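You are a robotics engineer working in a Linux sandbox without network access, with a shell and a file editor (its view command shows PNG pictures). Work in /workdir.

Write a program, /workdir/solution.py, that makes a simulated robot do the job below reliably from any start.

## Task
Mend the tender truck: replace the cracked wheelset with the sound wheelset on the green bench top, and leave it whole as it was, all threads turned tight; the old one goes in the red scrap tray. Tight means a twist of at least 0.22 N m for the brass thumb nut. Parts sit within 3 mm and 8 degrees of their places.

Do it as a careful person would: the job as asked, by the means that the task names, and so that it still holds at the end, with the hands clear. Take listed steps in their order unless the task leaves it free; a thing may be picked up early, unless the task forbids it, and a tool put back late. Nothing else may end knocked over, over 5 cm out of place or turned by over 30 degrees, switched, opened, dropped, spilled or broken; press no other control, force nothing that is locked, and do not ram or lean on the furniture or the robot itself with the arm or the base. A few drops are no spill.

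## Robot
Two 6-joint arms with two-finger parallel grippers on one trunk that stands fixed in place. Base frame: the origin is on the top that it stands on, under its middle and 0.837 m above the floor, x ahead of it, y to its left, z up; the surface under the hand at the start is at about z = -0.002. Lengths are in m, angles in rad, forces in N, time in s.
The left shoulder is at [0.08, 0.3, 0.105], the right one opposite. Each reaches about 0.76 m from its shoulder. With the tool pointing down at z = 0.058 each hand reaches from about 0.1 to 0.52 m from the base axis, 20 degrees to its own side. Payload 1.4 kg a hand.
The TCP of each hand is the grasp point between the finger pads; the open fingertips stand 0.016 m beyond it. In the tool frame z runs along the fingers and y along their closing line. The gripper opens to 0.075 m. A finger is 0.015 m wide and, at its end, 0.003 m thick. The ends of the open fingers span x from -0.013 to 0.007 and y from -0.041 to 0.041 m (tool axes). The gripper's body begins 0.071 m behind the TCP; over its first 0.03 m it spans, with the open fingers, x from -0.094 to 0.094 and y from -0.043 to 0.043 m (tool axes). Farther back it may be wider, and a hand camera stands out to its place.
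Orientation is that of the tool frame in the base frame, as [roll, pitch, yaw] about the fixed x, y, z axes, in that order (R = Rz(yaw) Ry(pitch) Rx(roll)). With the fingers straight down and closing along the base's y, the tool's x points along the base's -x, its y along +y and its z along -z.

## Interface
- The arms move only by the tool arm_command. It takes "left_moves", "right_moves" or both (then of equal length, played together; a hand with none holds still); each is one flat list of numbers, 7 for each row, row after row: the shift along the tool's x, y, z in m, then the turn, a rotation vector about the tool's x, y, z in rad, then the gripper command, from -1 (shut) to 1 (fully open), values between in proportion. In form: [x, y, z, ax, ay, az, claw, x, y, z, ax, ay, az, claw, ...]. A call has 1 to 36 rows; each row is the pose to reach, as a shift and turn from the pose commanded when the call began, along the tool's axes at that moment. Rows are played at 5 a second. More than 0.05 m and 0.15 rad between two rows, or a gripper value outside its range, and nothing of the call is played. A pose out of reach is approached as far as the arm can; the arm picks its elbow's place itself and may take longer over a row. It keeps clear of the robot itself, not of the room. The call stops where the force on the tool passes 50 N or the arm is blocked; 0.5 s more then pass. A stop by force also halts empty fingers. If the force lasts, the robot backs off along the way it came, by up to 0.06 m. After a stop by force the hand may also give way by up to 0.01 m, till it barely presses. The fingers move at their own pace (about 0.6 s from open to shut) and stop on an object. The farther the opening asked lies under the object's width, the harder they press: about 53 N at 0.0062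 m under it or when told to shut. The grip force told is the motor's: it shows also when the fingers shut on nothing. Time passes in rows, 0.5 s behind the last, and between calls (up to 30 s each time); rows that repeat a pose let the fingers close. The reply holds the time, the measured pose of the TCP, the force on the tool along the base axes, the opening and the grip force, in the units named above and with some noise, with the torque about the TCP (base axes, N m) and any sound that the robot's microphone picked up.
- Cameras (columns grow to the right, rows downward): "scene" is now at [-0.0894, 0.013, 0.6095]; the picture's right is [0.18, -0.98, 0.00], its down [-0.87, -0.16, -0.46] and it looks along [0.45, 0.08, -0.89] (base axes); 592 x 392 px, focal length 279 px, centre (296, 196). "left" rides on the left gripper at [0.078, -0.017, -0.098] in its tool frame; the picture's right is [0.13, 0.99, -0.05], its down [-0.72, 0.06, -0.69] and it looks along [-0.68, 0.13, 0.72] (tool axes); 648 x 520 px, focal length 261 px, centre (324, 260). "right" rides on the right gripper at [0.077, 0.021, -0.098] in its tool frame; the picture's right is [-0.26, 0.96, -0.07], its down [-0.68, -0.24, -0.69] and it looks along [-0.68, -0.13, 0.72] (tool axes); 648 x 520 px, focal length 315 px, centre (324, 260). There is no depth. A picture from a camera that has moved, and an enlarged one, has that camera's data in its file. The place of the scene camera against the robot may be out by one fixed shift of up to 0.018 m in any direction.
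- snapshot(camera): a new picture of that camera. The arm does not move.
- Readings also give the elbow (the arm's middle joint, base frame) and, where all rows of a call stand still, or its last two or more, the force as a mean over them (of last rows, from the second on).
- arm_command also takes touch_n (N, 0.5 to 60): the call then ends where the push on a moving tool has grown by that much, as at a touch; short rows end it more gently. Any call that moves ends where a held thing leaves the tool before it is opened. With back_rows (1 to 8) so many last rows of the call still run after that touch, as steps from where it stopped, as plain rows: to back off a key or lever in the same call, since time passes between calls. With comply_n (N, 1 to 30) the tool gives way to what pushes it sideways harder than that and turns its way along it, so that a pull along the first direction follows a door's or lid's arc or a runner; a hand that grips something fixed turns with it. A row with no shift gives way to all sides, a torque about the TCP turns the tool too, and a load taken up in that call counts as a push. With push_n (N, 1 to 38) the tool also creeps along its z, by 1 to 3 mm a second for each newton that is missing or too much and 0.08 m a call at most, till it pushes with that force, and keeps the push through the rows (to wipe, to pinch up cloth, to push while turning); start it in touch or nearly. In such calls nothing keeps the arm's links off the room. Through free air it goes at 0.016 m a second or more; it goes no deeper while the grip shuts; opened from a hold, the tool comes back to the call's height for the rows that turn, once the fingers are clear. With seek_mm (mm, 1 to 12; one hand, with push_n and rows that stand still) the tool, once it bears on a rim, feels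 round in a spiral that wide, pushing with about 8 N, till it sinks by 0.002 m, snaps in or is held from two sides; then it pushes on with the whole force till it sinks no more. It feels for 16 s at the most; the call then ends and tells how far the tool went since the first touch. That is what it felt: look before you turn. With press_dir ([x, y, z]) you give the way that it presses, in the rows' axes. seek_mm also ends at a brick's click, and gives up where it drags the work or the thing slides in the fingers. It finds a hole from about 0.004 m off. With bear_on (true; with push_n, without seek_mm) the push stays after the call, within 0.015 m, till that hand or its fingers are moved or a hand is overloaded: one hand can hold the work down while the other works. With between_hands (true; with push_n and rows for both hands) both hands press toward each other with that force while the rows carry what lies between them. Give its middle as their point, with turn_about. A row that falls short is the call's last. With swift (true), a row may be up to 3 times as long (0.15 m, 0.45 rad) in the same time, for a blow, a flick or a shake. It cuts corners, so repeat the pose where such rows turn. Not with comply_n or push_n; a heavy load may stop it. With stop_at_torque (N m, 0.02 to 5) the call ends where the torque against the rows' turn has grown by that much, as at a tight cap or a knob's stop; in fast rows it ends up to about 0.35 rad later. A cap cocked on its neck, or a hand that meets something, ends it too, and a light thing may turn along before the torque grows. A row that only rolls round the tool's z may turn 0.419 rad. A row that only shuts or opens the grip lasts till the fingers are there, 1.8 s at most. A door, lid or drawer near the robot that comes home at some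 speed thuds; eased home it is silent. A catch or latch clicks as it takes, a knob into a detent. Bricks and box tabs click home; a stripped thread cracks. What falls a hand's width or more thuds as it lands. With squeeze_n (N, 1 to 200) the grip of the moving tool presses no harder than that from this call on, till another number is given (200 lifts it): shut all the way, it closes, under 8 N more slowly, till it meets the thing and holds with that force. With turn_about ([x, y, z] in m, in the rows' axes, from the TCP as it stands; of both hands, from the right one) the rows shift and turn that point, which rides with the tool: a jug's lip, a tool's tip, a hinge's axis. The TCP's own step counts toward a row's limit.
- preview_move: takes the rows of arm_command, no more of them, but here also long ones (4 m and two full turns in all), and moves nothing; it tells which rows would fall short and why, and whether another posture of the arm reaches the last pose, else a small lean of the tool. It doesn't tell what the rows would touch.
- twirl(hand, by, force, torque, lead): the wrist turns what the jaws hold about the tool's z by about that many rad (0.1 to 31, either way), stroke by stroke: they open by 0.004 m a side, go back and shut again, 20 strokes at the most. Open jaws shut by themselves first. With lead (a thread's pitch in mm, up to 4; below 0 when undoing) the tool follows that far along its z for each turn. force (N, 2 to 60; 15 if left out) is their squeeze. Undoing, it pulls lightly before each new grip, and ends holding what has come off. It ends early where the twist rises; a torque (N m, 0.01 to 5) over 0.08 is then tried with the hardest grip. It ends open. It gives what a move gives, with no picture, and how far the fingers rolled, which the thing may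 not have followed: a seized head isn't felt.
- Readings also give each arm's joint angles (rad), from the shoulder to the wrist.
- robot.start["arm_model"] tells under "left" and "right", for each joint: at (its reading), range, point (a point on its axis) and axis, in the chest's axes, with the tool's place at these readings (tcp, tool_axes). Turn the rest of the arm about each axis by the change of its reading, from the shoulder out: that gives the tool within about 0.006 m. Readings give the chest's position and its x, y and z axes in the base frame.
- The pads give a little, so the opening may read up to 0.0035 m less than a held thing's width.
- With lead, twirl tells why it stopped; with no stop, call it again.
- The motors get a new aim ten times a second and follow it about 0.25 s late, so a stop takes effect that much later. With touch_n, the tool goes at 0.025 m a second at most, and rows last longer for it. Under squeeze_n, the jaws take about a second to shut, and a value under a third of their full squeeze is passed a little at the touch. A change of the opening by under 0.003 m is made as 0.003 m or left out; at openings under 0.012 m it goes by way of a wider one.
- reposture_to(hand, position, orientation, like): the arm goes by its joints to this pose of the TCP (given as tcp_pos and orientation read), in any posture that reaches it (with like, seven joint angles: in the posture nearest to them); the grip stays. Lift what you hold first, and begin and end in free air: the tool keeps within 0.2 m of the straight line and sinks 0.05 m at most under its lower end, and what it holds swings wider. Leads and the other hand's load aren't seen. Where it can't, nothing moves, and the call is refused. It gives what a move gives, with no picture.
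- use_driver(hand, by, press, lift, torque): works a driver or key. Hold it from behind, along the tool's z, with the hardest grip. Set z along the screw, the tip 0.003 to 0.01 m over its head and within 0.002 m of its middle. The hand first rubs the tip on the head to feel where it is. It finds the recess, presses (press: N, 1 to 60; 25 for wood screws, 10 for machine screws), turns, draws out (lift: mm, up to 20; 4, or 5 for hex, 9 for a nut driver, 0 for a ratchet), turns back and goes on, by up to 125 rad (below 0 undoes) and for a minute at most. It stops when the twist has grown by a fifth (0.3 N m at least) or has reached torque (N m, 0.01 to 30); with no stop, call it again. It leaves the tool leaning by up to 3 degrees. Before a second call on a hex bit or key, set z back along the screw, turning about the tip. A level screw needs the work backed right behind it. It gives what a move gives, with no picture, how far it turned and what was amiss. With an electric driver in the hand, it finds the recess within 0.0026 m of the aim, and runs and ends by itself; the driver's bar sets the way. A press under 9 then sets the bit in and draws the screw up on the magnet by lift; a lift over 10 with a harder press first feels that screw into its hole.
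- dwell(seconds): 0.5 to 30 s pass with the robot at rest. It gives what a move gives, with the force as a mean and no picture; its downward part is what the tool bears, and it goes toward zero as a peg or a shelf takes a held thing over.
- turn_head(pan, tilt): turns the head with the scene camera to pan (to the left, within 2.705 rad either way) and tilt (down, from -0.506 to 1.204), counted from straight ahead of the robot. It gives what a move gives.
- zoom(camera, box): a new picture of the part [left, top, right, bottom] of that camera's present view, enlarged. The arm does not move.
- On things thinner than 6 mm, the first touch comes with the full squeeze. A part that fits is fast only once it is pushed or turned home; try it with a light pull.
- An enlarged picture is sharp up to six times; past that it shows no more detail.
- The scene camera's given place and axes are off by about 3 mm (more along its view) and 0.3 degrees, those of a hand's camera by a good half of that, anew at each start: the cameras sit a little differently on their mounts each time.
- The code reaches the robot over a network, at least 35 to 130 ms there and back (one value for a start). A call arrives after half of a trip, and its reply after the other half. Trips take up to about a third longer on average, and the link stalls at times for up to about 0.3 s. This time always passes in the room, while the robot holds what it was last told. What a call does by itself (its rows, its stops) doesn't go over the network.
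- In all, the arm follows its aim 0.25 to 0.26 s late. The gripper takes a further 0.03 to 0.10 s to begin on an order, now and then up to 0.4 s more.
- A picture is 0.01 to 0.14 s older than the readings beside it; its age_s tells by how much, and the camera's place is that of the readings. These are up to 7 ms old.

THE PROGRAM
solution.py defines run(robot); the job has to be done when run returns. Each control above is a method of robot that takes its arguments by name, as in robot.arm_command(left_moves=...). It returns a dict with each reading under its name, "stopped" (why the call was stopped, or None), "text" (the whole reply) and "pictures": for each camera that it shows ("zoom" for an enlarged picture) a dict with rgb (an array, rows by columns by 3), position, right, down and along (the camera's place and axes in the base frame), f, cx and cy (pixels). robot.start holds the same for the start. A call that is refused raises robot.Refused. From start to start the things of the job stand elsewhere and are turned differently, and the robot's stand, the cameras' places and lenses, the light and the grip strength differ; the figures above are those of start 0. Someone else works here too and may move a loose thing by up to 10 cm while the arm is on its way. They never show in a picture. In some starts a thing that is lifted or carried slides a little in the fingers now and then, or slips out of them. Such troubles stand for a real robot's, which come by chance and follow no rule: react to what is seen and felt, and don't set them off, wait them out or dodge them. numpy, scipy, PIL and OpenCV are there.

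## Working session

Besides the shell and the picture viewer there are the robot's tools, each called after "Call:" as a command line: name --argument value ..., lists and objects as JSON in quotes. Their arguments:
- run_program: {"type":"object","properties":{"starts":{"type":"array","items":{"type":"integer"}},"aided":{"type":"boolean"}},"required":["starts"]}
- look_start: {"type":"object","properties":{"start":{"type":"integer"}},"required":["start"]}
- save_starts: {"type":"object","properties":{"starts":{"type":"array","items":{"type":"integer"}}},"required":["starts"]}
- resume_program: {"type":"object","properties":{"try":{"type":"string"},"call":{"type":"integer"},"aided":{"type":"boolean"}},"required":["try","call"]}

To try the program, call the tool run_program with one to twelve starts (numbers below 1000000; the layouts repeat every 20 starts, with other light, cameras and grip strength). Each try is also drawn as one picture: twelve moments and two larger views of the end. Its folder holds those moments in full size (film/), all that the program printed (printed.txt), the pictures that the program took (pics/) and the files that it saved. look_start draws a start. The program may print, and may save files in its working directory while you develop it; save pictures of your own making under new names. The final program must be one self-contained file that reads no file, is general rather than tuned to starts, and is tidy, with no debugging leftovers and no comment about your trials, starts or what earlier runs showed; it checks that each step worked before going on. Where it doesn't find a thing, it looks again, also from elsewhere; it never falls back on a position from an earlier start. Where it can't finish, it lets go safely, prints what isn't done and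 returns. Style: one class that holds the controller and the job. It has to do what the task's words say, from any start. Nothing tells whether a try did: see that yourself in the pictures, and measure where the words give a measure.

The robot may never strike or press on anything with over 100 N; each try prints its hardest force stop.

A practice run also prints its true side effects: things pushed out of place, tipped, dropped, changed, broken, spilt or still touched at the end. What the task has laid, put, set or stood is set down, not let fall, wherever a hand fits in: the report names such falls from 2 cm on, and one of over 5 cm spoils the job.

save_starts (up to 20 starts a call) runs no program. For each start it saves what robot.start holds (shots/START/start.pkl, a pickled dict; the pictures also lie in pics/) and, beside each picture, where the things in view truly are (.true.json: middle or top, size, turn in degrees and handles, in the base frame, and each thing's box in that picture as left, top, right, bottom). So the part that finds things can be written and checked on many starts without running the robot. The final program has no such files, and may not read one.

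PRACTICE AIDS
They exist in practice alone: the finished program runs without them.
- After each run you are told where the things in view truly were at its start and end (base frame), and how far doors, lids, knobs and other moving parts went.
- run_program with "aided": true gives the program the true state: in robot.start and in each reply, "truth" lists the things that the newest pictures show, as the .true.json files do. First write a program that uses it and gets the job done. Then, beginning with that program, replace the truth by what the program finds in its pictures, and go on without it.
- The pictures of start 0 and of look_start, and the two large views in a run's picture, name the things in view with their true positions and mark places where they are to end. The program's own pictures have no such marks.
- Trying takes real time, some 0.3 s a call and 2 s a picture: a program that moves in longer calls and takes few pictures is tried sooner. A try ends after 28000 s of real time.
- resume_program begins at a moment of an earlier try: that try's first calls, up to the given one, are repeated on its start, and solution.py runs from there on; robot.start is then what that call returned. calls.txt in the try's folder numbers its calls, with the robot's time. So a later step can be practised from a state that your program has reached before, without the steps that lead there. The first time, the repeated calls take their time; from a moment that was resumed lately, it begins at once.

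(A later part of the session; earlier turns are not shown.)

View /workdir/runs/007_start1/film.png

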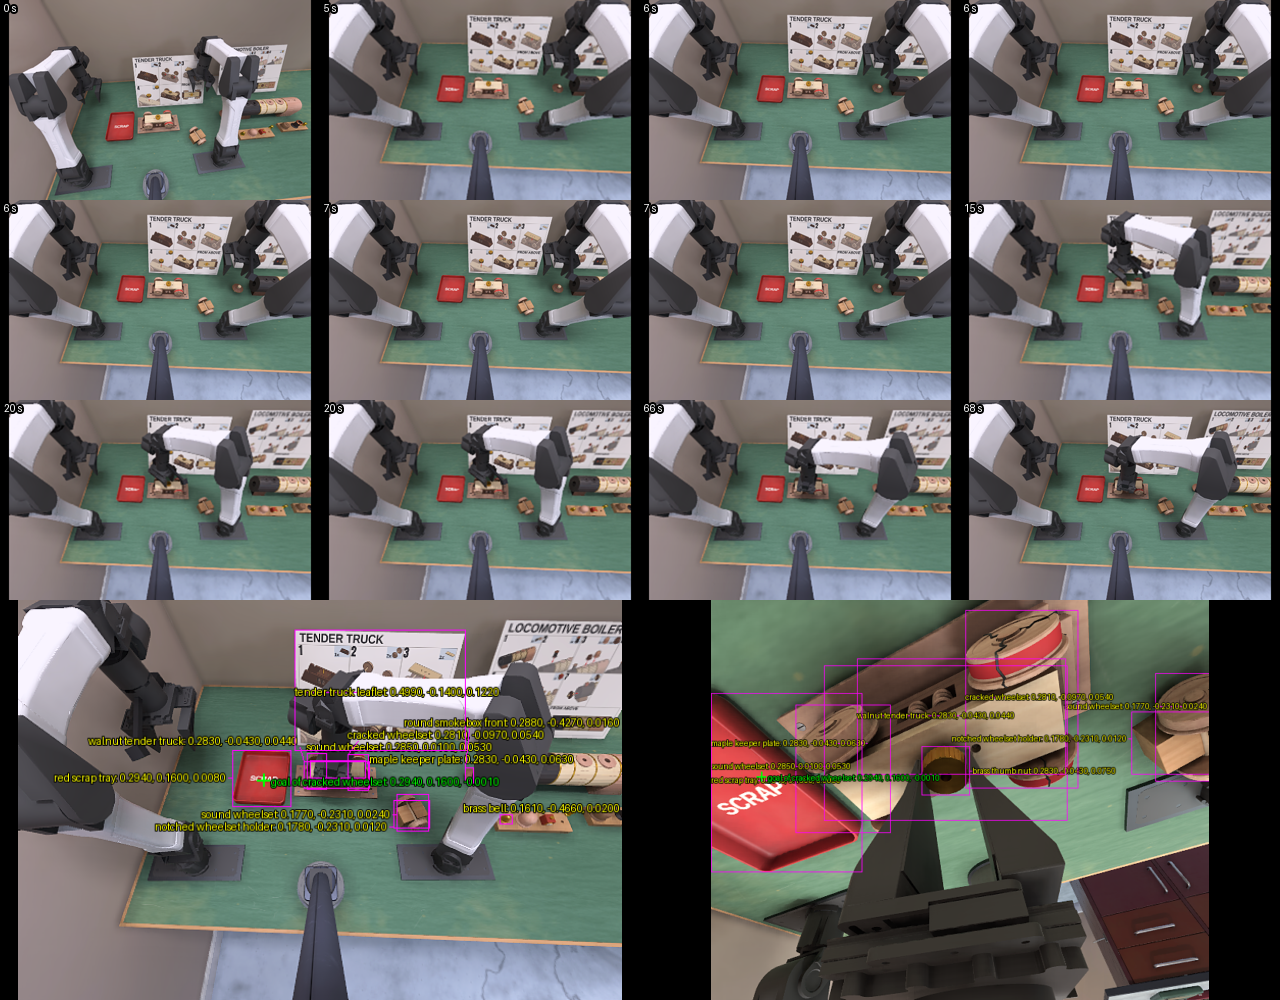

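```bash
cd /workdir; ls; ls dev runs; wc -l dev/*.py
```

```text
dev
pics
runs
shots
solution.py
start0
dev:
a.png
base0.py
base1.py
build.py
cal.py
cal1.pkl
cal1.py
cal2.pkl
cal2.py
cal3.pkl
cal3.py
cal4.pkl
cal4.py
dbg.py
fin0.py
fin1.py
kin.py
m0.png
m12.png
m18.png
m6.png
mont.py
p1_geom.py
p1_more.py
p1_old.py
p1_shapes.py
p2_find.py
p2_vision.py
p3_motion.py
sol.py
t1.py
t2.py
table.py
x1.py

runs:
002_start1
003_start0
004_start0
005_start0
005_start4
005_start7
006_start2
007_start1
    48 dev/base0.py
    79 dev/base1.py
     7 dev/build.py
   140 dev/cal.py
    20 dev/cal1.py
    20 dev/cal2.py
    25 dev/cal3.py
    36 dev/cal4.py
    60 dev/dbg.py
    21 dev/fin0.py
    17 dev/fin1.py
    53 dev/kin.py
    13 dev/mont.py
   233 dev/p1_geom.py
    78 dev/p1_more.py
   185 dev/p1_old.py
    75 dev/p1_shapes.py
   139 dev/p2_find.py
   238 dev/p2_vision.py
    71 dev/p3_motion.py
   833 dev/sol.py
    27 dev/t1.py
    15 dev/t2.py
    19 dev/table.py
    23 dev/x1.py
  2475 total
```

```bash
cd /workdir/dev; cat p1_geom.py p1_shapes.py p1_more.py
```

```text
"""Mend the tender truck: swap its cracked wheelset for the sound one.

The parts are tracked by fitting edge models to the cameras' pictures. One Kalman filter holds
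their poses, their common size, and the errors of the arms' readings and of the camera mounts.
"""
from types import SimpleNamespace

import cv2
import numpy as np
from scipy.spatial import ConvexHull, cKDTree
from scipy.spatial.transform import Rotation

MM = 1e-3
DEG = np.pi / 180
UP = np.array([0.0, 0.0, 1.0])
HANDS = ("left", "right")
SIDES = (-1, 1)
FINGERTIP = 0.016
CELL = 0.0025
BENCH_GRID = np.stack(np.meshgrid(np.arange(0, 0.6, CELL), np.arange(-0.6, 0.6, CELL), 0,
                                  indexing="ij"), axis=-1)[:, :, 0]


# ---------------------------------------------------------------- poses (4 x 4 matrices)

def pose(shift=(0, 0, 0), turn=(0, 0, 0)):
    """The pose with this origin and this rotation vector or matrix."""
    result = np.eye(4)
    result[:3, :3] = turn if np.ndim(turn) == 2 else cv2.Rodrigues(np.array(turn, float))[0]
    result[:3, 3] = shift
    return result


def inverse(frame):
    return pose(-frame[:3, :3].T @ frame[:3, 3], frame[:3, :3].T)


def carry(frame, points):
    return np.asarray(points) @ frame[:3, :3].T + frame[:3, 3]


def turn_of(frame):
    return Rotation.from_matrix(frame[:3, :3]).as_rotvec()


def doubt(shift, turn):
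    """Six standard deviations, from millimetres and degrees (one for all axes, or three)."""
    return np.r_[np.ones(3) * shift * MM, np.ones(3) * turn * DEG] + 1e-6


def raised(frame, height):
    return pose(height * UP) @ frame


def between(start, end, share):
    turn = pose(turn=share * turn_of(end @ inverse(start))) @ start
    return pose(start[:3, 3] + share * (end - start)[:3, 3], turn[:3, :3])


def grip_pose(tips, heading, tilt=0.0):
    """The tool pose with the fingertips at a point, facing a heading and tilted forward."""
    upright = pose(tips, heading * UP) @ pose(turn=(0, np.pi - tilt, 0))
    return upright @ pose((0, 0, -FINGERTIP))


def heading_of(frame, axis=0):
    return np.arctan2(frame[1, axis], frame[0, axis])


def unit(vectors):
    return vectors / np.maximum(np.linalg.norm(vectors, axis=-1, keepdims=True), 1e-12)


# ---------------------------------------------------------------- shapes (convex solids, in mm)

def solid(corners=None, edges=(), drum=None):
    """A convex solid: its bounding planes, its edge samples and, if round, its axis and radius."""
    planes = [] if corners is None else [np.unique(ConvexHull(corners).equations.round(6), axis=0)]
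    return SimpleNamespace(planes=planes, edges=np.vstack([np.zeros((0, 6)), *edges]),
                           drums=[drum] if drum else [])


def union(*solids):
    return SimpleNamespace(planes=[p for s in solids for p in s.planes],
                           edges=np.vstack([s.edges for s in solids]),
                           drums=[d for s in solids for d in s.drums])


def line(start, end):
    """Samples of a straight edge: each row is a point and the step to the next one."""
    start, end = np.asarray(start, float), np.asarray(end, float)
    count = 1 + int(np.linalg.norm(end - start) / np.pi)
    step = (end - start) / count
    points = start + np.outer(np.arange(count) + 0.5, step)
    return np.hstack([points, np.tile(step, (count, 1))])


def spokes(axis, radius, count):
    first = unit(np.cross(axis, [0.6, 0.7, 0.3]))
    second = np.cross(unit(axis), first)
    angle = np.arange(count)[:, None] * 2 * np.pi / count
    return radius * (np.cos(angle) * first + np.sin(angle) * second)


def circle(middle, radius, axis=UP):
    rim = spokes(axis, radius, max(14, int(2 * radius)))
    return np.hstack([rim + middle, np.cross(unit(axis), rim) * 2 * np.pi / len(rim)])


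def loop(corners):
    return [line(a, b) for a, b in zip(corners, np.roll(corners, 1, 0))]


def prism(polygon, axis, low, high):
    below, above = (np.insert(np.array(polygon, float), axis, level, 1) for level in (low, high))
    return solid(np.vstack([below, above]), [*loop(below), *loop(above), *map(line, below, above)])


def box(x0, x1, y0, y1, z0, z1):
    return prism([(x0, y0), (x1, y0), (x1, y1), (x0, y1)], 2, z0, z1)


def cylinder(start, end, radius):
    start, end = np.asarray(start, float), np.asarray(end, float)
    rim = spokes(end - start, radius, 20)
    return solid(np.vstack([start + rim, end + rim]),
                 [circle(middle, radius, end - start) for middle in (start, end)],
                 (start, end, radius))


def bare(shape):
    """The shape without its edges: it only hides what lies behind it."""
    return SimpleNamespace(planes=shape.planes, edges=shape.edges[:0], drums=[])


def edges_seen_from(shape, eye):
    """The sharp edges of a shape and the outlines of its round solids."""
    edges = [shape.edges]
    for start, end, radius in shape.drums:
        axis = unit(end - start)
        out = eye - start - axis * ((eye - start) @ axis)
        cosine = radius / max(np.linalg.norm(out), 1e-9)
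        if cosine < 1:
            for side in (-1, 1):
                spoke = cosine * unit(out) + side * np.sqrt(1 - cosine**2) * np.cross(axis, unit(out))
                edges.append(line(start + radius * spoke, end + radius * spoke))
    return np.vstack(edges)


def hidden_by(shape, points, eye, margin):
    """Which points the shape, grown by the margin, hides from the eye."""
    hidden = np.zeros(len(points), bool)
    for planes in shape.planes:
        depth = points @ planes[:, :3].T + planes[:, 3] - margin
        rate = (eye - points) @ planes[:, :3].T
        crossing = -depth / np.where(np.abs(rate) < 1e-9, 1e-9, rate)
        enter = np.where(rate <= -1e-9, crossing, 0).max(1).clip(0)
        hidden |= enter < np.where(rate > -1e-9, crossing, 1).min(1).clip(None, 1)
    return hidden


#SHAPES

# ---------------------------------------------------------------- pictures

def camera_pose(picture):
    axes = np.c_[picture["right"], picture["down"], picture["along"]]
    return pose(picture["position"], Rotation.from_matrix(axes).as_matrix())


def project(picture, points):
    """Pixel indices of points that are given in the camera's axes."""
    centre = np.array([picture["cx"], picture["cy"]]) - 0.5
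    return centre + picture["f"] * points[..., :2] / np.maximum(points[..., 2:], 1e-3)


def edge_peaks(image, pixels, normals, reach):
    """Offsets and strengths of the colour steps along each normal."""
    offsets = np.arange(-reach - 2, reach + 3)
    grid = pixels[:, None] + offsets[:, None] * normals[:, None]
    along = (normals[:, ::-1] * [-1, 1])[:, None]
    profile = sum(cv2.remap(image, (grid + k * along).astype(np.float32), None, cv2.INTER_CUBIC,
                            borderMode=cv2.BORDER_REPLICATE) for k in (-1.2, 0, 1.2)) / 3
    slope = np.linalg.norm(profile[:, 2:] - profile[:, :-2], axis=2) / 2
    before, here, after = slope[:, :-2], slope[:, 1:-1], slope[:, 2:]
    peak = (here > before) & (here >= after)
    peak &= here > 0.35 * cv2.dilate(slope, np.ones((1, 7), np.uint8))[:, 1:-1]
    fraction = 0.5 * (after - before) / np.maximum(2 * here - before - after, 1e-6)
    return offsets[2:-2] + np.where(peak, fraction, 0), peak * here


def nearest_edges(image, pixels, normals, tolerance):
    """For each sample: the offset of its edge, the trust in it, and whether it is a close hit."""
    offsets, slopes = edge_peaks(image, pixels, normals, int(3 * tolerance + 1))
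    trust = np.clip((slopes - 3) / 12, 0, 1) / (1 + (offsets / tolerance) ** 2) ** 2
    hit = np.clip((slopes - 2.5) / 4, 0, 1) * np.exp(-0.5 * (offsets / 0.9) ** 2)
    best = np.arange(len(pixels)), trust.argmax(1)
    return offsets[best], trust[best], hit.max(1)


def unrivalled(pixels, normals, lengths, offsets):
    """Which of the found steps lie nearer to their own sample than to a parallel edge."""
    found = pixels + offsets[:, None] * normals
    rivals = cKDTree(pixels).query(found, k=list(range(1, min(6, len(pixels)) + 1)))[1]
    apart = found[:, None] - pixels[rivals]
    across = np.abs((apart * normals[rivals]).sum(2))
    beside = np.linalg.norm(apart, axis=2) < 0.6 * lengths[rivals] + across
    parallel = np.abs((normals[:, None] * normals[rivals]).sum(2)) > 0.9
    return ~(beside & parallel & (across < np.abs(offsets)[:, None] - 0.3)).any(1)


def edge_maps(image, spread):
    """For each of eight directions, how near each pixel is to an edge that faces that way."""
    smooth = cv2.GaussianBlur(image, (0, 0), 0.8)
    gx, gy = (cv2.Sobel(smooth, cv2.CV_32F, *order) for order in ((1, 0), (0, 1)))
    edges = cv2.Canny(gx.astype(np.int16), gy.astype(np.int16), 22, 48, L2gradient=True) > 0
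    facing = np.arctan2(2 * (gx * gy).sum(2), (gx * gx - gy * gy).sum(2))
    maps = []
    for k in range(8):
        alike = edges & (np.cos(facing - k * np.pi / 4) > np.cos(40 * DEG))
        distance = cv2.distanceTransform((~alike).astype(np.uint8), cv2.DIST_L2, 3)
        maps.append(np.exp(-0.5 * (np.minimum(distance, 100) / spread) ** 2))
    return np.array(maps)


def edge_support(maps, pixels, normals, weights):
    """How well each of many placings of the same samples lies on edges."""
    direction = np.round(np.arctan2(normals[:, 1], normals[:, 0]) * 8 / np.pi).astype(int) % 8
    column, row = np.moveaxis(np.round(pixels).astype(int), -1, 0)
    height, width = maps.shape[1:]
    inside = (column >= 0) & (column < width) & (row >= 0) & (row < height)
    values = maps[direction, row.clip(0, height - 1), column.clip(0, width - 1)]
    return np.where(inside, values, 0.25) @ weights / weights.sum()
# The kit's proportions; its true size is measured. The origin of the truck is the
# foot of the stud, with x along the truck. A wheelset's axle lies along its y.
KEEPER_THICKNESS, KEEPER_WIDTH = 9, 46
NUT_HEIGHT, NUT_WIDTH = 15, 26
STUD_HEIGHT = 19
AXLE_X, AXLE_Z = 54, -5.4
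FLANGE_RADIUS, WHEEL_INSIDE, WHEEL_OUTSIDE = 24.8, 28.9, 42
JIG_DEPTH = 55.5
SPARE_HEIGHT = 29

WHEELSET = union(
    cylinder((0, -WHEEL_INSIDE, 0), (0, WHEEL_INSIDE, 0), 3),
    *[cylinder((0, side * inner, 0), (0, side * outer, 0), radius) for side in SIDES
      for inner, outer, radius in ((WHEEL_INSIDE, 31.9, FLANGE_RADIUS), (31.9, WHEEL_OUTSIDE, 22),
                                   (WHEEL_OUTSIDE, 43.9, 4.9))])
SHAPES = {
    "jig": union(
        box(-114.7, 114.7, -49.8, 49.8, 0, 7.3),
        *[box(end * 88.7, end * 99.7, -25.7, 25.7, 7.3, 19.1) for end in SIDES],
        *[box(end * 70.2, end * 87.8, side * 25.7, side * 36.7, 7.3, 17.1)
          for end in SIDES for side in SIDES]),
    "truck": union(
        box(-88, 88, -25, 25, -48.2, -40),
        *[prism([(-88, -40), (88, -40), (70, 0), (-70, 0)], 1, side * 17, side * 25)
          for side in SIDES],
        *[solid(edges=loop([(-20, y, -32), (20, y, -32), (20, y, -10), (-20, y, -10)]))
          for y in (-25, 25)]),
    "keeper": union(
        box(-70, 70, -KEEPER_WIDTH / 2, KEEPER_WIDTH / 2, 0, KEEPER_THICKNESS),
        solid(edges=[circle((x, 0, KEEPER_THICKNESS), radius)
                     for x, radius in ((-20, 2.75), (0, 3.3), (20, 2.75))])),
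    "nut": union(cylinder((0, 0, 1), (0, 0, NUT_HEIGHT), NUT_WIDTH / 2),
                 solid(edges=[circle((0, 0, z), 2.9) for z in (0, NUT_HEIGHT)])),
    "cracked": WHEELSET,
    "sound": WHEELSET,
    "spare": WHEELSET,
    "holder": union(*[box(side * 4, side * 35, -22, 22, 0, 34) for side in SIDES]),
}

# The robot's own parts. Of the plates that the arms stand on, the head sees the upper rim of the
# far sides and the foot of the near sides against the bench.
PLATE_RIMS, PLATE_FEET = (
    solid(edges=[line((xa, side * ya, 0), (xb, side * yb, 0))
                 for side in SIDES for xa, ya, xb, yb in edges])
    for edges in (((102.5, 190, 102.5, 260), (17, 408.6, 70, 408.6)),
                  ((16, 190, 16, 408), (17, 189.3, 102, 189.3))))


def gripper_shape(gap):
    """The gripper in the tool frame; its edges are the fingers' outline in the hand's camera."""
    tip = [(6, 0, 16), (-6, 0, 16), (6, 3, 16), (-6, 3, 16),
           (7, 0, -15), (-30, 0, -15), (7, 8, -15), (-30, 8, -15)]
    shank = [*tip[4:], (7, 0, -78), (7, 26, -56), (7, 26, -78),
             (-72, 0, -58), (-72, 26, -58), (-72, 0, -78), (-72, 26, -78)]
    outline = [((5, 0, 15.5), (-4, 0, 15.5)), ((-9.3, 0, 12), (-32.9, 0, -20)),
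               ((6.5, 3.1, 10), (6.5, 7.5, -14)), ((6.5, 9.5, -18), (6.5, 22.8, -50))]
    out = np.array([0, gap / MM / 2, 0])
    fingers = []
    for side in SIDES:
        fingers += [solid((piece + out) * [1, side, 1]) for piece in (tip, shank)]
        fingers.append(solid(edges=[line(*(ends + out) * [1, side, 1]) for ends in outline]))
    reach = max(45, out[1] + 26)
    return union(*fingers, bare(box(-92, 2, -reach, reach, -100, -69)))


# How the parts can lie on the bench, and how far off that or off their seats they may be.
WHEEL_RESTS = [pose(SPARE_HEIGHT * MM * UP, turn * DEG * UP) @ pose(turn=(tip * DEG, 0, 0))
               for turn in range(0, 180, 8) for tip in (-11, 0, 11)]
RESTS = {"nut": [pose()], "keeper": [pose(turn=turn * DEG * UP) for turn in range(0, 180, 3)],
         "spare": WHEEL_RESTS, "cracked": WHEEL_RESTS}
REST_PLAY = {"nut": doubt((2, 2, 0.5), (0.3, 0.3, 0)), "keeper": doubt((2, 2, 0.5), (0.3, 0.3, 2)),
             "spare": doubt((3, 3, 1.5), 4), "cracked": doubt((3, 3, 3), 4)}
SEAT_PLAY = {"nut": doubt((0.2, 0.2, 0.7), (0.3, 0.3, 0)), "keeper": doubt(0.2, (0.1, 0.1, 0.4)),
             **dict.fromkeys(("cracked", "sound", "spare"), doubt((0.3, 1, 0.3), (0.3, 0, 0.6)))}



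def zoom_box(picture, middle, width):
    """The pixel box of this width in metres round a point in the camera's axes, if it is smaller."""
    whole = np.array(picture["rgb"].shape[1::-1])
    share = max(picture["f"] * width / max(middle[2], 0.01) / whole[0], 1 / 6)
    if share > 0.9:
        return None
    corner = np.clip(project(picture, middle) - share * whole / 2, 0, (1 - share) * whole)
    return [int(value) for value in (*corner, *(corner + share * whole))]


def colour_masks(rgb):
    """Which pixels are of the green bench, of something red, and of wood or brass."""
    red, green, blue = np.moveaxis(cv2.GaussianBlur(rgb.astype(np.float32), (0, 0), 0.8) + 4, 2, 0)
    scarlet = (red > 1.8 * green) & (blue > 0.65 * green) & (red > 1.5 * blue)
    return SimpleNamespace(green=(green > 1.08 * red) & (green > 0.97 * blue), red=scarlet,
                           warm=(red > 0.97 * green) & (red > 1.1 * blue))


def matrix_root(cov):
    values, vectors = np.linalg.eigh(cov)
    return vectors * np.sqrt(values.clip(0))


# ---------------------------------------------------------------- the arms' joints

def joint_chain(model, chest):
    used = np.linalg.norm(model["axis"], axis=1) > 0.5
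    axes = Rotation.from_matrix(np.transpose(model["tool_axes"])).as_matrix()
    return SimpleNamespace(used=used, rest=np.array(model["at"])[used],
                           limits=np.array(model["range"])[used],
                           points=np.add(model["point"], chest)[used],
                           axes=unit(np.array(model["axis"])[used]),
                           tool=pose(np.add(model["tcp"], chest), axes))


def forward(chain, angles):
    """The tool's pose and the joints' points and axes at these angles."""
    frame, points, axes = pose(), [], []
    for point, axis, angle in zip(chain.points, chain.axes, angles - chain.rest):
        points.append(carry(frame, point))
        axes.append(frame[:3, :3] @ axis)
        turn = pose(turn=axis * angle)
        turn[:3, 3] = point - turn[:3, :3] @ point
        frame = frame @ turn
    return frame @ chain.tool, np.array(points), np.array(axes)


def joint_angles(chain, target, margin=0.02):
    """The angles that reach a pose this far within the joints' limits, or None."""
    angles = chain.rest.copy()
    out = target[:3, 3] - chain.points[0]
    bearing = np.arctan2(out[1], out[0])
    heading = np.arctan2(-target[0, 1], target[1, 1]) - bearing
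    angles[0] = bearing * chain.axes[0, 2]
    angles[-1] = np.arctan2(np.sin(heading), np.cos(heading)) * chain.axes[-1, 2]
    for _ in range(15):
        angles = np.clip(angles, chain.limits[:, 0] + margin, chain.limits[:, 1] - margin)
        tool, points, axes = forward(chain, angles)
        error = np.r_[target[:3, 3] - tool[:3, 3], 0.3 * turn_of(target @ inverse(tool))]
        if np.linalg.norm(error) < 0.3 * MM:
            return angles
        rates = np.hstack([np.cross(axes, tool[:3, 3] - points), 0.3 * axes])
        step = rates @ np.linalg.solve(rates.T @ rates + 1e-5 * np.eye(6), error)
        angles = angles + step * min(1, 0.5 / np.abs(step).max())
    return None


def arm_shape(arm, angles):
    """The arm's links and its camera bracket in the base frame."""
    tool, joints, _ = forward(arm.chain, np.array(angles)[arm.chain.used])
    palm, root = carry(tool, [(-0.044, 0, -0.09), (-0.02, 0, -0.125)])
    lens, back = carry(tool @ arm.mount, [(0, 0, 0.005), (0, 0, -0.035)])
    links = [(joints[1], joints[2], 45), (joints[2], joints[3], 50), (joints[3], joints[4], 50),
             (joints[5], joints[3], 50), (palm, joints[5], 34), (root, back, 12), (lens, back, 20)]
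    return union(*[solid(np.vstack([end / MM + spokes(b - a, radius, 8) for end in (a, b)]))
                   for a, b, radius in links])
```

```bash
cd /workdir/dev; cat p2_vision.py p2_find.py
```

```text
class TruckMender:
    """The controller and the job."""

    def __init__(self, robot):
        self.robot = robot
        self.reading = robot.start
        self.random = np.random.default_rng(0)
        self.frames = {}
        self.scale = 1.0
        self.cov = np.array([[0.06**2]])
        self.lenses = dict(robot.start["pictures"])
        self.arms = {}
        self.seats = {"nut": (0, 0, KEEPER_THICKNESS), "keeper": (0, 0, 0),
                      "cracked": (AXLE_X, 0, AXLE_Z), "sound": (-AXLE_X, 0, AXLE_Z)}
        self.place("plates", pose(), None, doubt(0, 0), PLATE_RIMS)
        self.place("bench", pose((0, 0, -4 * MM)), None, doubt((0, 0, 4), 0), PLATE_FEET)
        for hand in HANDS:
            read = self.read_pose(hand)
            mount = inverse(read) @ camera_pose(self.lenses[hand])
            chain = joint_chain(robot.start["arm_model"][hand], robot.start["chest position"])
            self.arms[hand] = SimpleNamespace(chain=chain, mount=mount, read=read, aim=read,
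                                              claw=1.0, held=None)
            self.place(hand, read, None, doubt(6, 2.5))
            self.place(hand + " camera", mount, hand, doubt(1.8, 0.17))
            self.place(hand + " arm", pose(), None, doubt(0, 0))

    # ------------------------------------------------------------ the belief

    def place(self, name, frame, parent, deviation, shape=None):
        """Put a thing at a pose in its parent's frame, forgetting what was known of it."""
        if name in self.frames:
            slot = self.frames[name].slot
        else:
            slot = slice(len(self.cov), len(self.cov) + 6)
            self.cov = np.pad(self.cov, (0, 6))
        self.frames[name] = SimpleNamespace(pose=frame, parent=parent, slot=slot,
                                            shape=SHAPES.get(name, shape))
        self.cov[slot] = self.cov[:, slot] = 0
        self.loosen(name, deviation)

    def loosen(self, name, deviation):
        slot = self.frames[name].slot
        self.cov[slot, slot] += np.diag(deviation**2)

    def attach(self, name, parent, deviation):
        """Let a thing ride with another parent from where it is."""
        self.place(name, self.relative(name, parent), parent, deviation)

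    def relative(self, name, parent):
        frame = inverse(self.world(parent)) @ self.world(name)
        return pose(frame[:3, 3] * MM / self.size(parent), frame[:3, :3])

    def size(self, name):
        """Metres for each unit of a thing's shape."""
        return MM * self.scale if name in SHAPES else MM

    def lineage(self, name):
        return [] if name is None else [name] + self.lineage(self.frames[name].parent)

    def world(self, name):
        if name is None:
            return pose()
        frame = self.frames[name]
        shift = frame.pose[:3, 3] * self.size(frame.parent) / MM
        return self.world(frame.parent) @ pose(shift, frame.pose[:3, :3])

    def spot(self, name, point=(0, 0, 0), turn=(0, 0, 0)):
        """The pose in the base frame of a place on a thing."""
        return self.world(name) @ pose(np.multiply(point, self.size(name)), turn)

    def belief(self):
        frames = {name: SimpleNamespace(**vars(frame)) for name, frame in self.frames.items()}
        return SimpleNamespace(frames=frames, scale=self.scale, cov=self.cov.copy())

    def adopt(self, belief, change=None):
        """Take up a belief, altered by a change of the filter's state."""
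        change = np.zeros(len(belief.cov)) if change is None else change
        self.scale, self.cov = belief.scale * np.exp(change[0]), belief.cov.copy()
        self.frames = {name: SimpleNamespace(**vars(f)) for name, f in belief.frames.items()}
        for frame in self.frames.values():
            shift, turn = change[frame.slot].reshape(2, 3)
            frame.pose = pose(frame.pose[:3, 3] + shift, (pose(turn=turn) @ frame.pose)[:3, :3])

    def read_pose(self, hand):
        turn = Rotation.from_euler("xyz", self.reading[hand + "_orientation"])
        return pose(self.reading[hand + "_tcp_pos"], turn.as_matrix())

    def follow(self, hand, read):
        """Move the believed hand along with its reading; the reading's error drifts on the way."""
        arm, frame = self.arms[hand], self.frames[hand]
        shift, turn = read[:3, 3] - arm.read[:3, 3], read @ inverse(arm.read)
        frame.pose = pose(frame.pose[:3, 3] + shift, (turn @ frame.pose)[:3, :3])
        far, angle = np.linalg.norm(shift), np.linalg.norm(turn_of(turn))
        lean = np.linalg.norm(read[:3, 2] - arm.read[:3, 2])
        play = min(1, 0.15 + 200 * far + 30 * angle)
        self.loosen(hand, doubt(0.7 * play + 20 * far + 2 * angle + 5 * lean,
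                                0.2 * play + 4 * far + 0.3 * angle + 1.5 * lean))
        arm.read = read

    # ------------------------------------------------------------ seeing

    def view(self, camera, middle=None, width=None):
        """Take a picture; with a point and a width in metres, an enlarged one of that place."""
        eye = camera + " camera"
        window = None
        if middle is not None:
            window = zoom_box(self.lenses[camera], carry(inverse(self.world(eye)), middle), width)
        if window:
            picture = self.robot.zoom(camera=camera, box=window)["pictures"]["zoom"]
        else:
            picture = self.robot.snapshot(camera=camera)["pictures"][camera]
        if camera in HANDS:
            self.follow(camera, camera_pose(picture) @ inverse(self.arms[camera].mount))
        for hand, arm in self.arms.items():
            self.frames[hand].shape = gripper_shape(self.reading[hand + "_finger_gap"])
            self.frames[hand + " arm"].shape = arm_shape(arm, self.reading[hand + "_joint angles"])
        return SimpleNamespace(camera=camera, eye=eye, picture=picture,
                               image=picture["rgb"].astype(np.float32))

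    def outline(self, view, names):
        """The edge samples of these things that the view should show."""
        camera = self.world(view.eye)
        points, steps, owners = [], [], []
        for name in names:
            frame, size = self.world(name), self.size(name)
            eye = carry(inverse(frame), camera[:3, 3]) / size
            edges = edges_seen_from(self.frames[name].shape, eye) * size
            points.append(carry(frame, edges[:, :3]))
            steps.append(edges[:, 3:] @ frame[:3, :3].T)
            owners += [name] * len(edges)
        points, steps = np.vstack(points), np.vstack(steps)
        local = carry(inverse(camera), points)
        pixels = project(view.picture, local)
        tangents = project(view.picture, local + steps @ camera[:3, :3]) - pixels
        lengths = np.linalg.norm(tangents, axis=1)
        limits = np.array(view.image.shape[1::-1]) - 5
        shown = np.flatnonzero((local[:, 2] > 0.02) & (lengths > 0.2)
                               & ((pixels > 4) & (pixels < limits)).all(1))
        shown = shown[~self.hidden(view, points[shown])]
        return SimpleNamespace(points=points[shown], local=local[shown], pixels=pixels[shown],
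                               normals=unit(tangents[shown])[:, ::-1] * [1, -1],
                               lengths=lengths[shown], weights=np.minimum(lengths[shown] / 5, 1),
                               owners=np.array(owners)[shown])

    def hidden(self, view, points):
        """Which points lie behind a known thing or a part of the robot."""
        eye = self.world(view.eye)[:3, 3]
        hidden = np.zeros(len(points), bool)
        for name, frame in self.frames.items():
            if frame.shape and name != view.camera + " arm":
                back, size = inverse(self.world(name)), self.size(name)
                margin = -0.2 if name in SHAPES else 1.5 if name == view.camera else 4
                hidden[~hidden] = hidden_by(frame.shape, carry(back, points[~hidden]) / size,
                                            carry(back, eye) / size, margin)
        return hidden

    def jacobian(self, view, samples):
        """How the samples' pixels move with the filter's state: samples by 2 by state."""
        local = samples.local
        slope = np.concatenate([np.tile(np.eye(2), (len(local), 1, 1)),
                                -(local[:, :2] / local[:, 2:])[..., None]], axis=2)
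        slope = slope * (view.picture["f"] / local[:, 2:, None]) @ self.world(view.eye)[:3, :3].T
        result = np.zeros((len(local), 2, len(self.cov)))
        movers = [(view.eye, slice(None), -1)]
        movers += [(name, samples.owners == name, 1) for name in set(samples.owners)]
        for mover, rows, sign in movers:
            for name in self.lineage(mover):
                frame = self.frames[name]
                axes = sign * self.world(frame.parent)[:3, :3]
                lever = (samples.points[rows] - self.world(name)[:3, 3])[:, None]
                result[rows, :, frame.slot] += np.concatenate(
                    [slope[rows] @ axes, np.cross(lever, slope[rows]) @ axes], axis=2)
                if name in SHAPES:
                    result[rows, :, 0] = (slope[rows] * lever).sum(2)
        return result

    def search(self, view, names, cov):
        """The change of state, within this uncertainty, that best lays the things on edges."""
        samples = self.outline(view, names)
        if len(samples.points) < 12:
            return np.zeros(len(cov))
        some = slice(None, None, 1 + len(samples.points) // 400)
        pixels, normals, weights = samples.pixels[some], samples.normals[some], samples.weights[some]
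        root = matrix_root(cov)
        motion = self.jacobian(view, samples)[some] @ root
        across = np.einsum("ni,nij->nj", normals, motion)
        modes = np.linalg.svd(across, full_matrices=False)[2][:10].T
        motion, across = motion @ modes, across @ modes
        blur = np.percentile(np.linalg.norm(across, axis=1), 90)
        if blur < 1.2:
            return np.zeros(len(cov))

        def settle(guess):
            for tolerance in np.minimum((4, 3, 2, 1.5, 1.2), blur):
                offsets, trust, _ = nearest_edges(view.image, pixels + motion @ guess, normals, tolerance)
                weighted = across.T * trust * weights / (2 * tolerance) ** 2
                guess = guess + np.linalg.solve(weighted @ across + np.eye(len(guess)),
                                                weighted @ offsets - guess)
            hits = nearest_edges(view.image, pixels + motion @ guess, normals, 1)[2]
            return hits @ weights / weights.sum() - 0.002 * guess @ guess, tuple(guess)

        best = settle(np.zeros(modes.shape[1]))
        for middle, width in ((0, 1.2), (1, min(0.6, 4 / blur))):
            maps = edge_maps(view.image, max(1.5, blur * width / 4))
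            guesses = middle * np.array(best[1]) + self.random.normal(0, width, (2500, len(best[1])))
            support = edge_support(maps, pixels + np.moveaxis(motion @ guesses.T, 2, 0), normals, weights)
            best = max(best, *map(settle, guesses[np.argsort(-support)[:10]]))
        return root @ modes @ best[1]

    def fit(self, views, names):
        """Update the belief from these views; tell for each thing what share of its edges is hit."""
        prior = self.belief()
        root, cov = matrix_root(prior.cov), prior.cov
        change = np.zeros(len(cov))
        for count, newest in enumerate(views, 1):
            change = change + self.search(newest, names, cov)
            for tolerance in (2, 1.4, 1, 0.8):
                self.adopt(prior, change)
                information, pull, tally = np.eye(len(cov)), np.zeros(len(cov)), []
                for view in views[:count]:
                    samples = self.outline(view, names)
                    if len(samples.points) < 6:
                        continue
                    offsets, trust, hits = nearest_edges(view.image, samples.pixels, samples.normals, tolerance)
                    trust *= unrivalled(samples.pixels, samples.normals, samples.lengths, offsets)
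                    across = np.einsum("ni,nij->nj", samples.normals, self.jacobian(view, samples))
                    weighted = (across @ root).T * trust * samples.weights / (1.6 * tolerance) ** 2
                    information += weighted @ across @ root
                    pull += weighted @ (offsets + across @ change)
                    tally.append((samples, hits))
                change = root @ np.linalg.solve(information, pull)
            cov = root @ np.linalg.solve(information, root.T)
            self.adopt(prior, change)
        self.cov = cov
        return {name: sum((s.weights * hits) @ (s.owners == name) for s, hits in tally)
                / max(sum(s.weights @ (s.owners == name) for s, _ in tally), 10) for name in names}

    # ------------------------------------------------------------ finding things

    def set_up_head(self):
        """Aim the head at the bench, and place its camera by the robot's own base plates."""
        self.note(self.robot.turn_head(pan=0.0, tilt=1.1))
        self.lenses["scene"] = self.robot.snapshot(camera="scene")["pictures"]["scene"]
        self.place("scene camera", camera_pose(self.lenses["scene"]), None, doubt(11, 0.3))
        views = [self.view("scene", (0.06, side * 0.3, 0), 0.32) for side in SIDES]
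        for view in views:
            red, green, blue = np.moveaxis(view.image, 2, 0)
            greenness = cv2.GaussianBlur((green - red) / (green + red + blue + 30), (0, 0), 0.7)
            view.image = np.dstack([600 * greenness.clip(0, np.percentile(greenness, 65))] * 3)
        before = self.belief()
        if min(self.fit(views, ["plates", "bench"]).values()) < 0.5:
            self.adopt(before)

    def bench_height(self):
        return self.world("bench")[2, 3]

    def from_above(self, view, height):
        """The colour masks of a view, laid on the bench grid at this height over the bench."""
        points = BENCH_GRID + (self.bench_height() + height) * UP
        pixels = project(view.picture, carry(inverse(self.world(view.eye)), points))
        return colour_masks(cv2.remap(view.image, pixels.astype(np.float32), None, cv2.INTER_LINEAR))

    def find_truck(self):
        """Find the truck in its jig: a wooden oblong on the green that bears out the model."""
        top = self.from_above(self.view("scene"), 0.02)
        offsets = np.stack(np.meshgrid(*[np.arange(-64, 65) * CELL] * 2, indexing="ij"), axis=-1)
        headings, scores = np.arange(-180, 0, 5) * DEG, []
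        for heading in headings:
            beyond = (np.abs(offsets @ pose(turn=heading * UP)[:2, :2]) - (0.115, 0.055)).max(2)
            inner, ring = beyond < 0, (beyond > 0.005) & (beyond < 0.025)
            scores.append(cv2.filter2D(np.float32(top.warm & ~top.red), -1, inner / inner.sum())
                          + cv2.filter2D(np.float32(top.green), -1, 0.6 * ring / ring.sum()))
        best, headings = np.max(scores, axis=0), headings[np.argmax(scores, axis=0)]
        before = self.belief()
        for _ in range(5):
            cell = np.unravel_index(best.argmax(), best.shape)
            best[np.linalg.norm(BENCH_GRID - BENCH_GRID[cell], axis=2) < 0.02] = 0
            self.place("jig", pose(BENCH_GRID[cell], headings[cell] * UP), "bench",
                       doubt((8, 8, 0.3), (0, 0, 3)))
            self.place("truck", pose(JIG_DEPTH * MM * UP), "jig", doubt((0.3, 0.4, 0.1), (0, 0, 0.2)))
            for name, seat in self.seats.items():
                self.place(name, pose(np.multiply(seat, MM)), "truck", SEAT_PLAY[name])
            close = self.view("scene", self.spot("truck", (0, 0, -20))[:3, 3], 0.3)
            shares = self.fit([close], ["jig", "truck", *self.seats])
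            if min(shares["jig"], shares["keeper"]) > 0.7:
                return self.pick_out_cracked(close)
            self.adopt(before)
        return False

    def redness(self, view, name):
        """The share of a wheelset's visible treads that is painted red."""
        rim = spokes(np.array([0, 1, 0]), 22.5, 40)
        treads = np.vstack([rim + (0, side * 37, 0) for side in SIDES])
        return self.colour_share(view, carry(self.world(name), treads * self.size(name)), "red")

    def colour_share(self, view, points, colour):
        points = points[~self.hidden(view, points)]
        pixels = project(view.picture, carry(inverse(self.world(view.eye)), points))
        mask = getattr(colour_masks(view.image), colour)
        pixels = np.round(pixels).astype(int)
        pixels = pixels[((pixels >= 0) & (pixels < mask.shape[::-1])).all(1)]
        return mask[pixels[:, 1], pixels[:, 0]].sum() / max(len(pixels), 1)

    def pick_out_cracked(self, view):
        """The cracked wheelset is the one with red bands."""
        lead = self.redness(view, "cracked") - self.redness(view, "sound")
        if lead < 0:
            for table in (self.frames, self.seats):
                table["cracked"], table["sound"] = table["sound"], table["cracked"]
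        return abs(lead) > 0.1

    def find_tray(self):
        """The middle of the red tray's floor, or None."""
        red = np.uint8(self.from_above(self.view("scene"), 0.022).red)
        red = cv2.morphologyEx(red, cv2.MORPH_OPEN, np.ones((5, 5), np.uint8))
        patches = cv2.findContours(red, cv2.RETR_EXTERNAL, cv2.CHAIN_APPROX_SIMPLE)[0]
        patch = max(patches, key=cv2.contourArea, default=None)
        if patch is None or cv2.contourArea(patch) * CELL**2 < 0.01:
            return None
        column, row = cv2.minAreaRect(patch)[0]
        return BENCH_GRID[round(row), round(column)] + (self.bench_height() + 0.004) * UP

    def loose_things(self, near):
        """The middles of the wooden or brass things on the green, nearest first."""
        top = self.from_above(self.view("scene"), 0.02)
        count, labels, stats, _ = cv2.connectedComponentsWithStats(np.uint8(top.warm))
        middles = []
        for label in range(1, count):
            blob = labels == label
            ring = (cv2.dilate(np.uint8(blob), np.ones((7, 7), np.uint8)) > 0) & ~blob
            if 2e-4 < stats[label, 4] * CELL**2 < 0.02 and top.green[ring].mean() > 0.25:
                middles.append(BENCH_GRID[blob].mean(0) + (self.bench_height() + 0.02) * UP)
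        return sorted(middles, key=lambda middle: np.linalg.norm(middle - near))

    def hunt(self, name, middle):
        """Look for a part that lies near a point; tell how well the best place for it fits."""
        view = self.view("scene", middle, 0.26)
        maps = edge_maps(view.image, 2.5)
        rows, columns = np.nonzero(colour_masks(view.image).warm[::4, ::4])
        if not len(rows):
            return 0.0
        camera = self.world(view.eye)
        centres = 4.0 * np.c_[columns, rows]
        rays = np.c_[(centres - project(view.picture, UP)) / view.picture["f"], np.ones(len(rows))]
        rays = rays @ camera[:3, :3].T
        guesses = []
        for rest in RESTS[name]:
            level = self.bench_height() + rest[2, 3] * self.scale
            spots = camera[:3, 3] + rays * (level - camera[2, 3]) / rays[:, 2:]
            self.place(name, pose((*middle[:2], level), rest[:3, :3]), None, doubt(0, 0))
            samples = self.outline(view, [name])
            if len(samples.points) < 12:
                continue
            origin = project(view.picture, carry(inverse(camera), self.world(name)[:3, 3]))
            support = edge_support(maps, centres[:, None] + samples.pixels - origin,
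                                   samples.normals, samples.weights)
            support[np.linalg.norm((spots - middle)[:, :2], axis=1) > 0.05] = 0
            guesses.append((support.max(), pose(spots[support.argmax()], rest[:3, :3])))
        before, fits = self.belief(), []
        for _, guess in sorted(guesses, key=lambda g: -g[0])[:3]:
            self.adopt(before)
            self.place(name, inverse(self.world("bench")) @ guess, "bench", REST_PLAY[name])
            fits.append((self.fit([view], [name])[name], self.belief()))
        share, belief = max(fits, key=lambda f: f[0], default=(0.0, before))
        self.adopt(belief)
        return share

    def find(self, name, near):
        """Search the bench for a part, beginning near a point."""
        before = self.belief()
        for middle in self.loose_things(near)[:6]:
            if self.hunt(name, middle) > 0.6:
                return True
            self.adopt(before)
        return False
```

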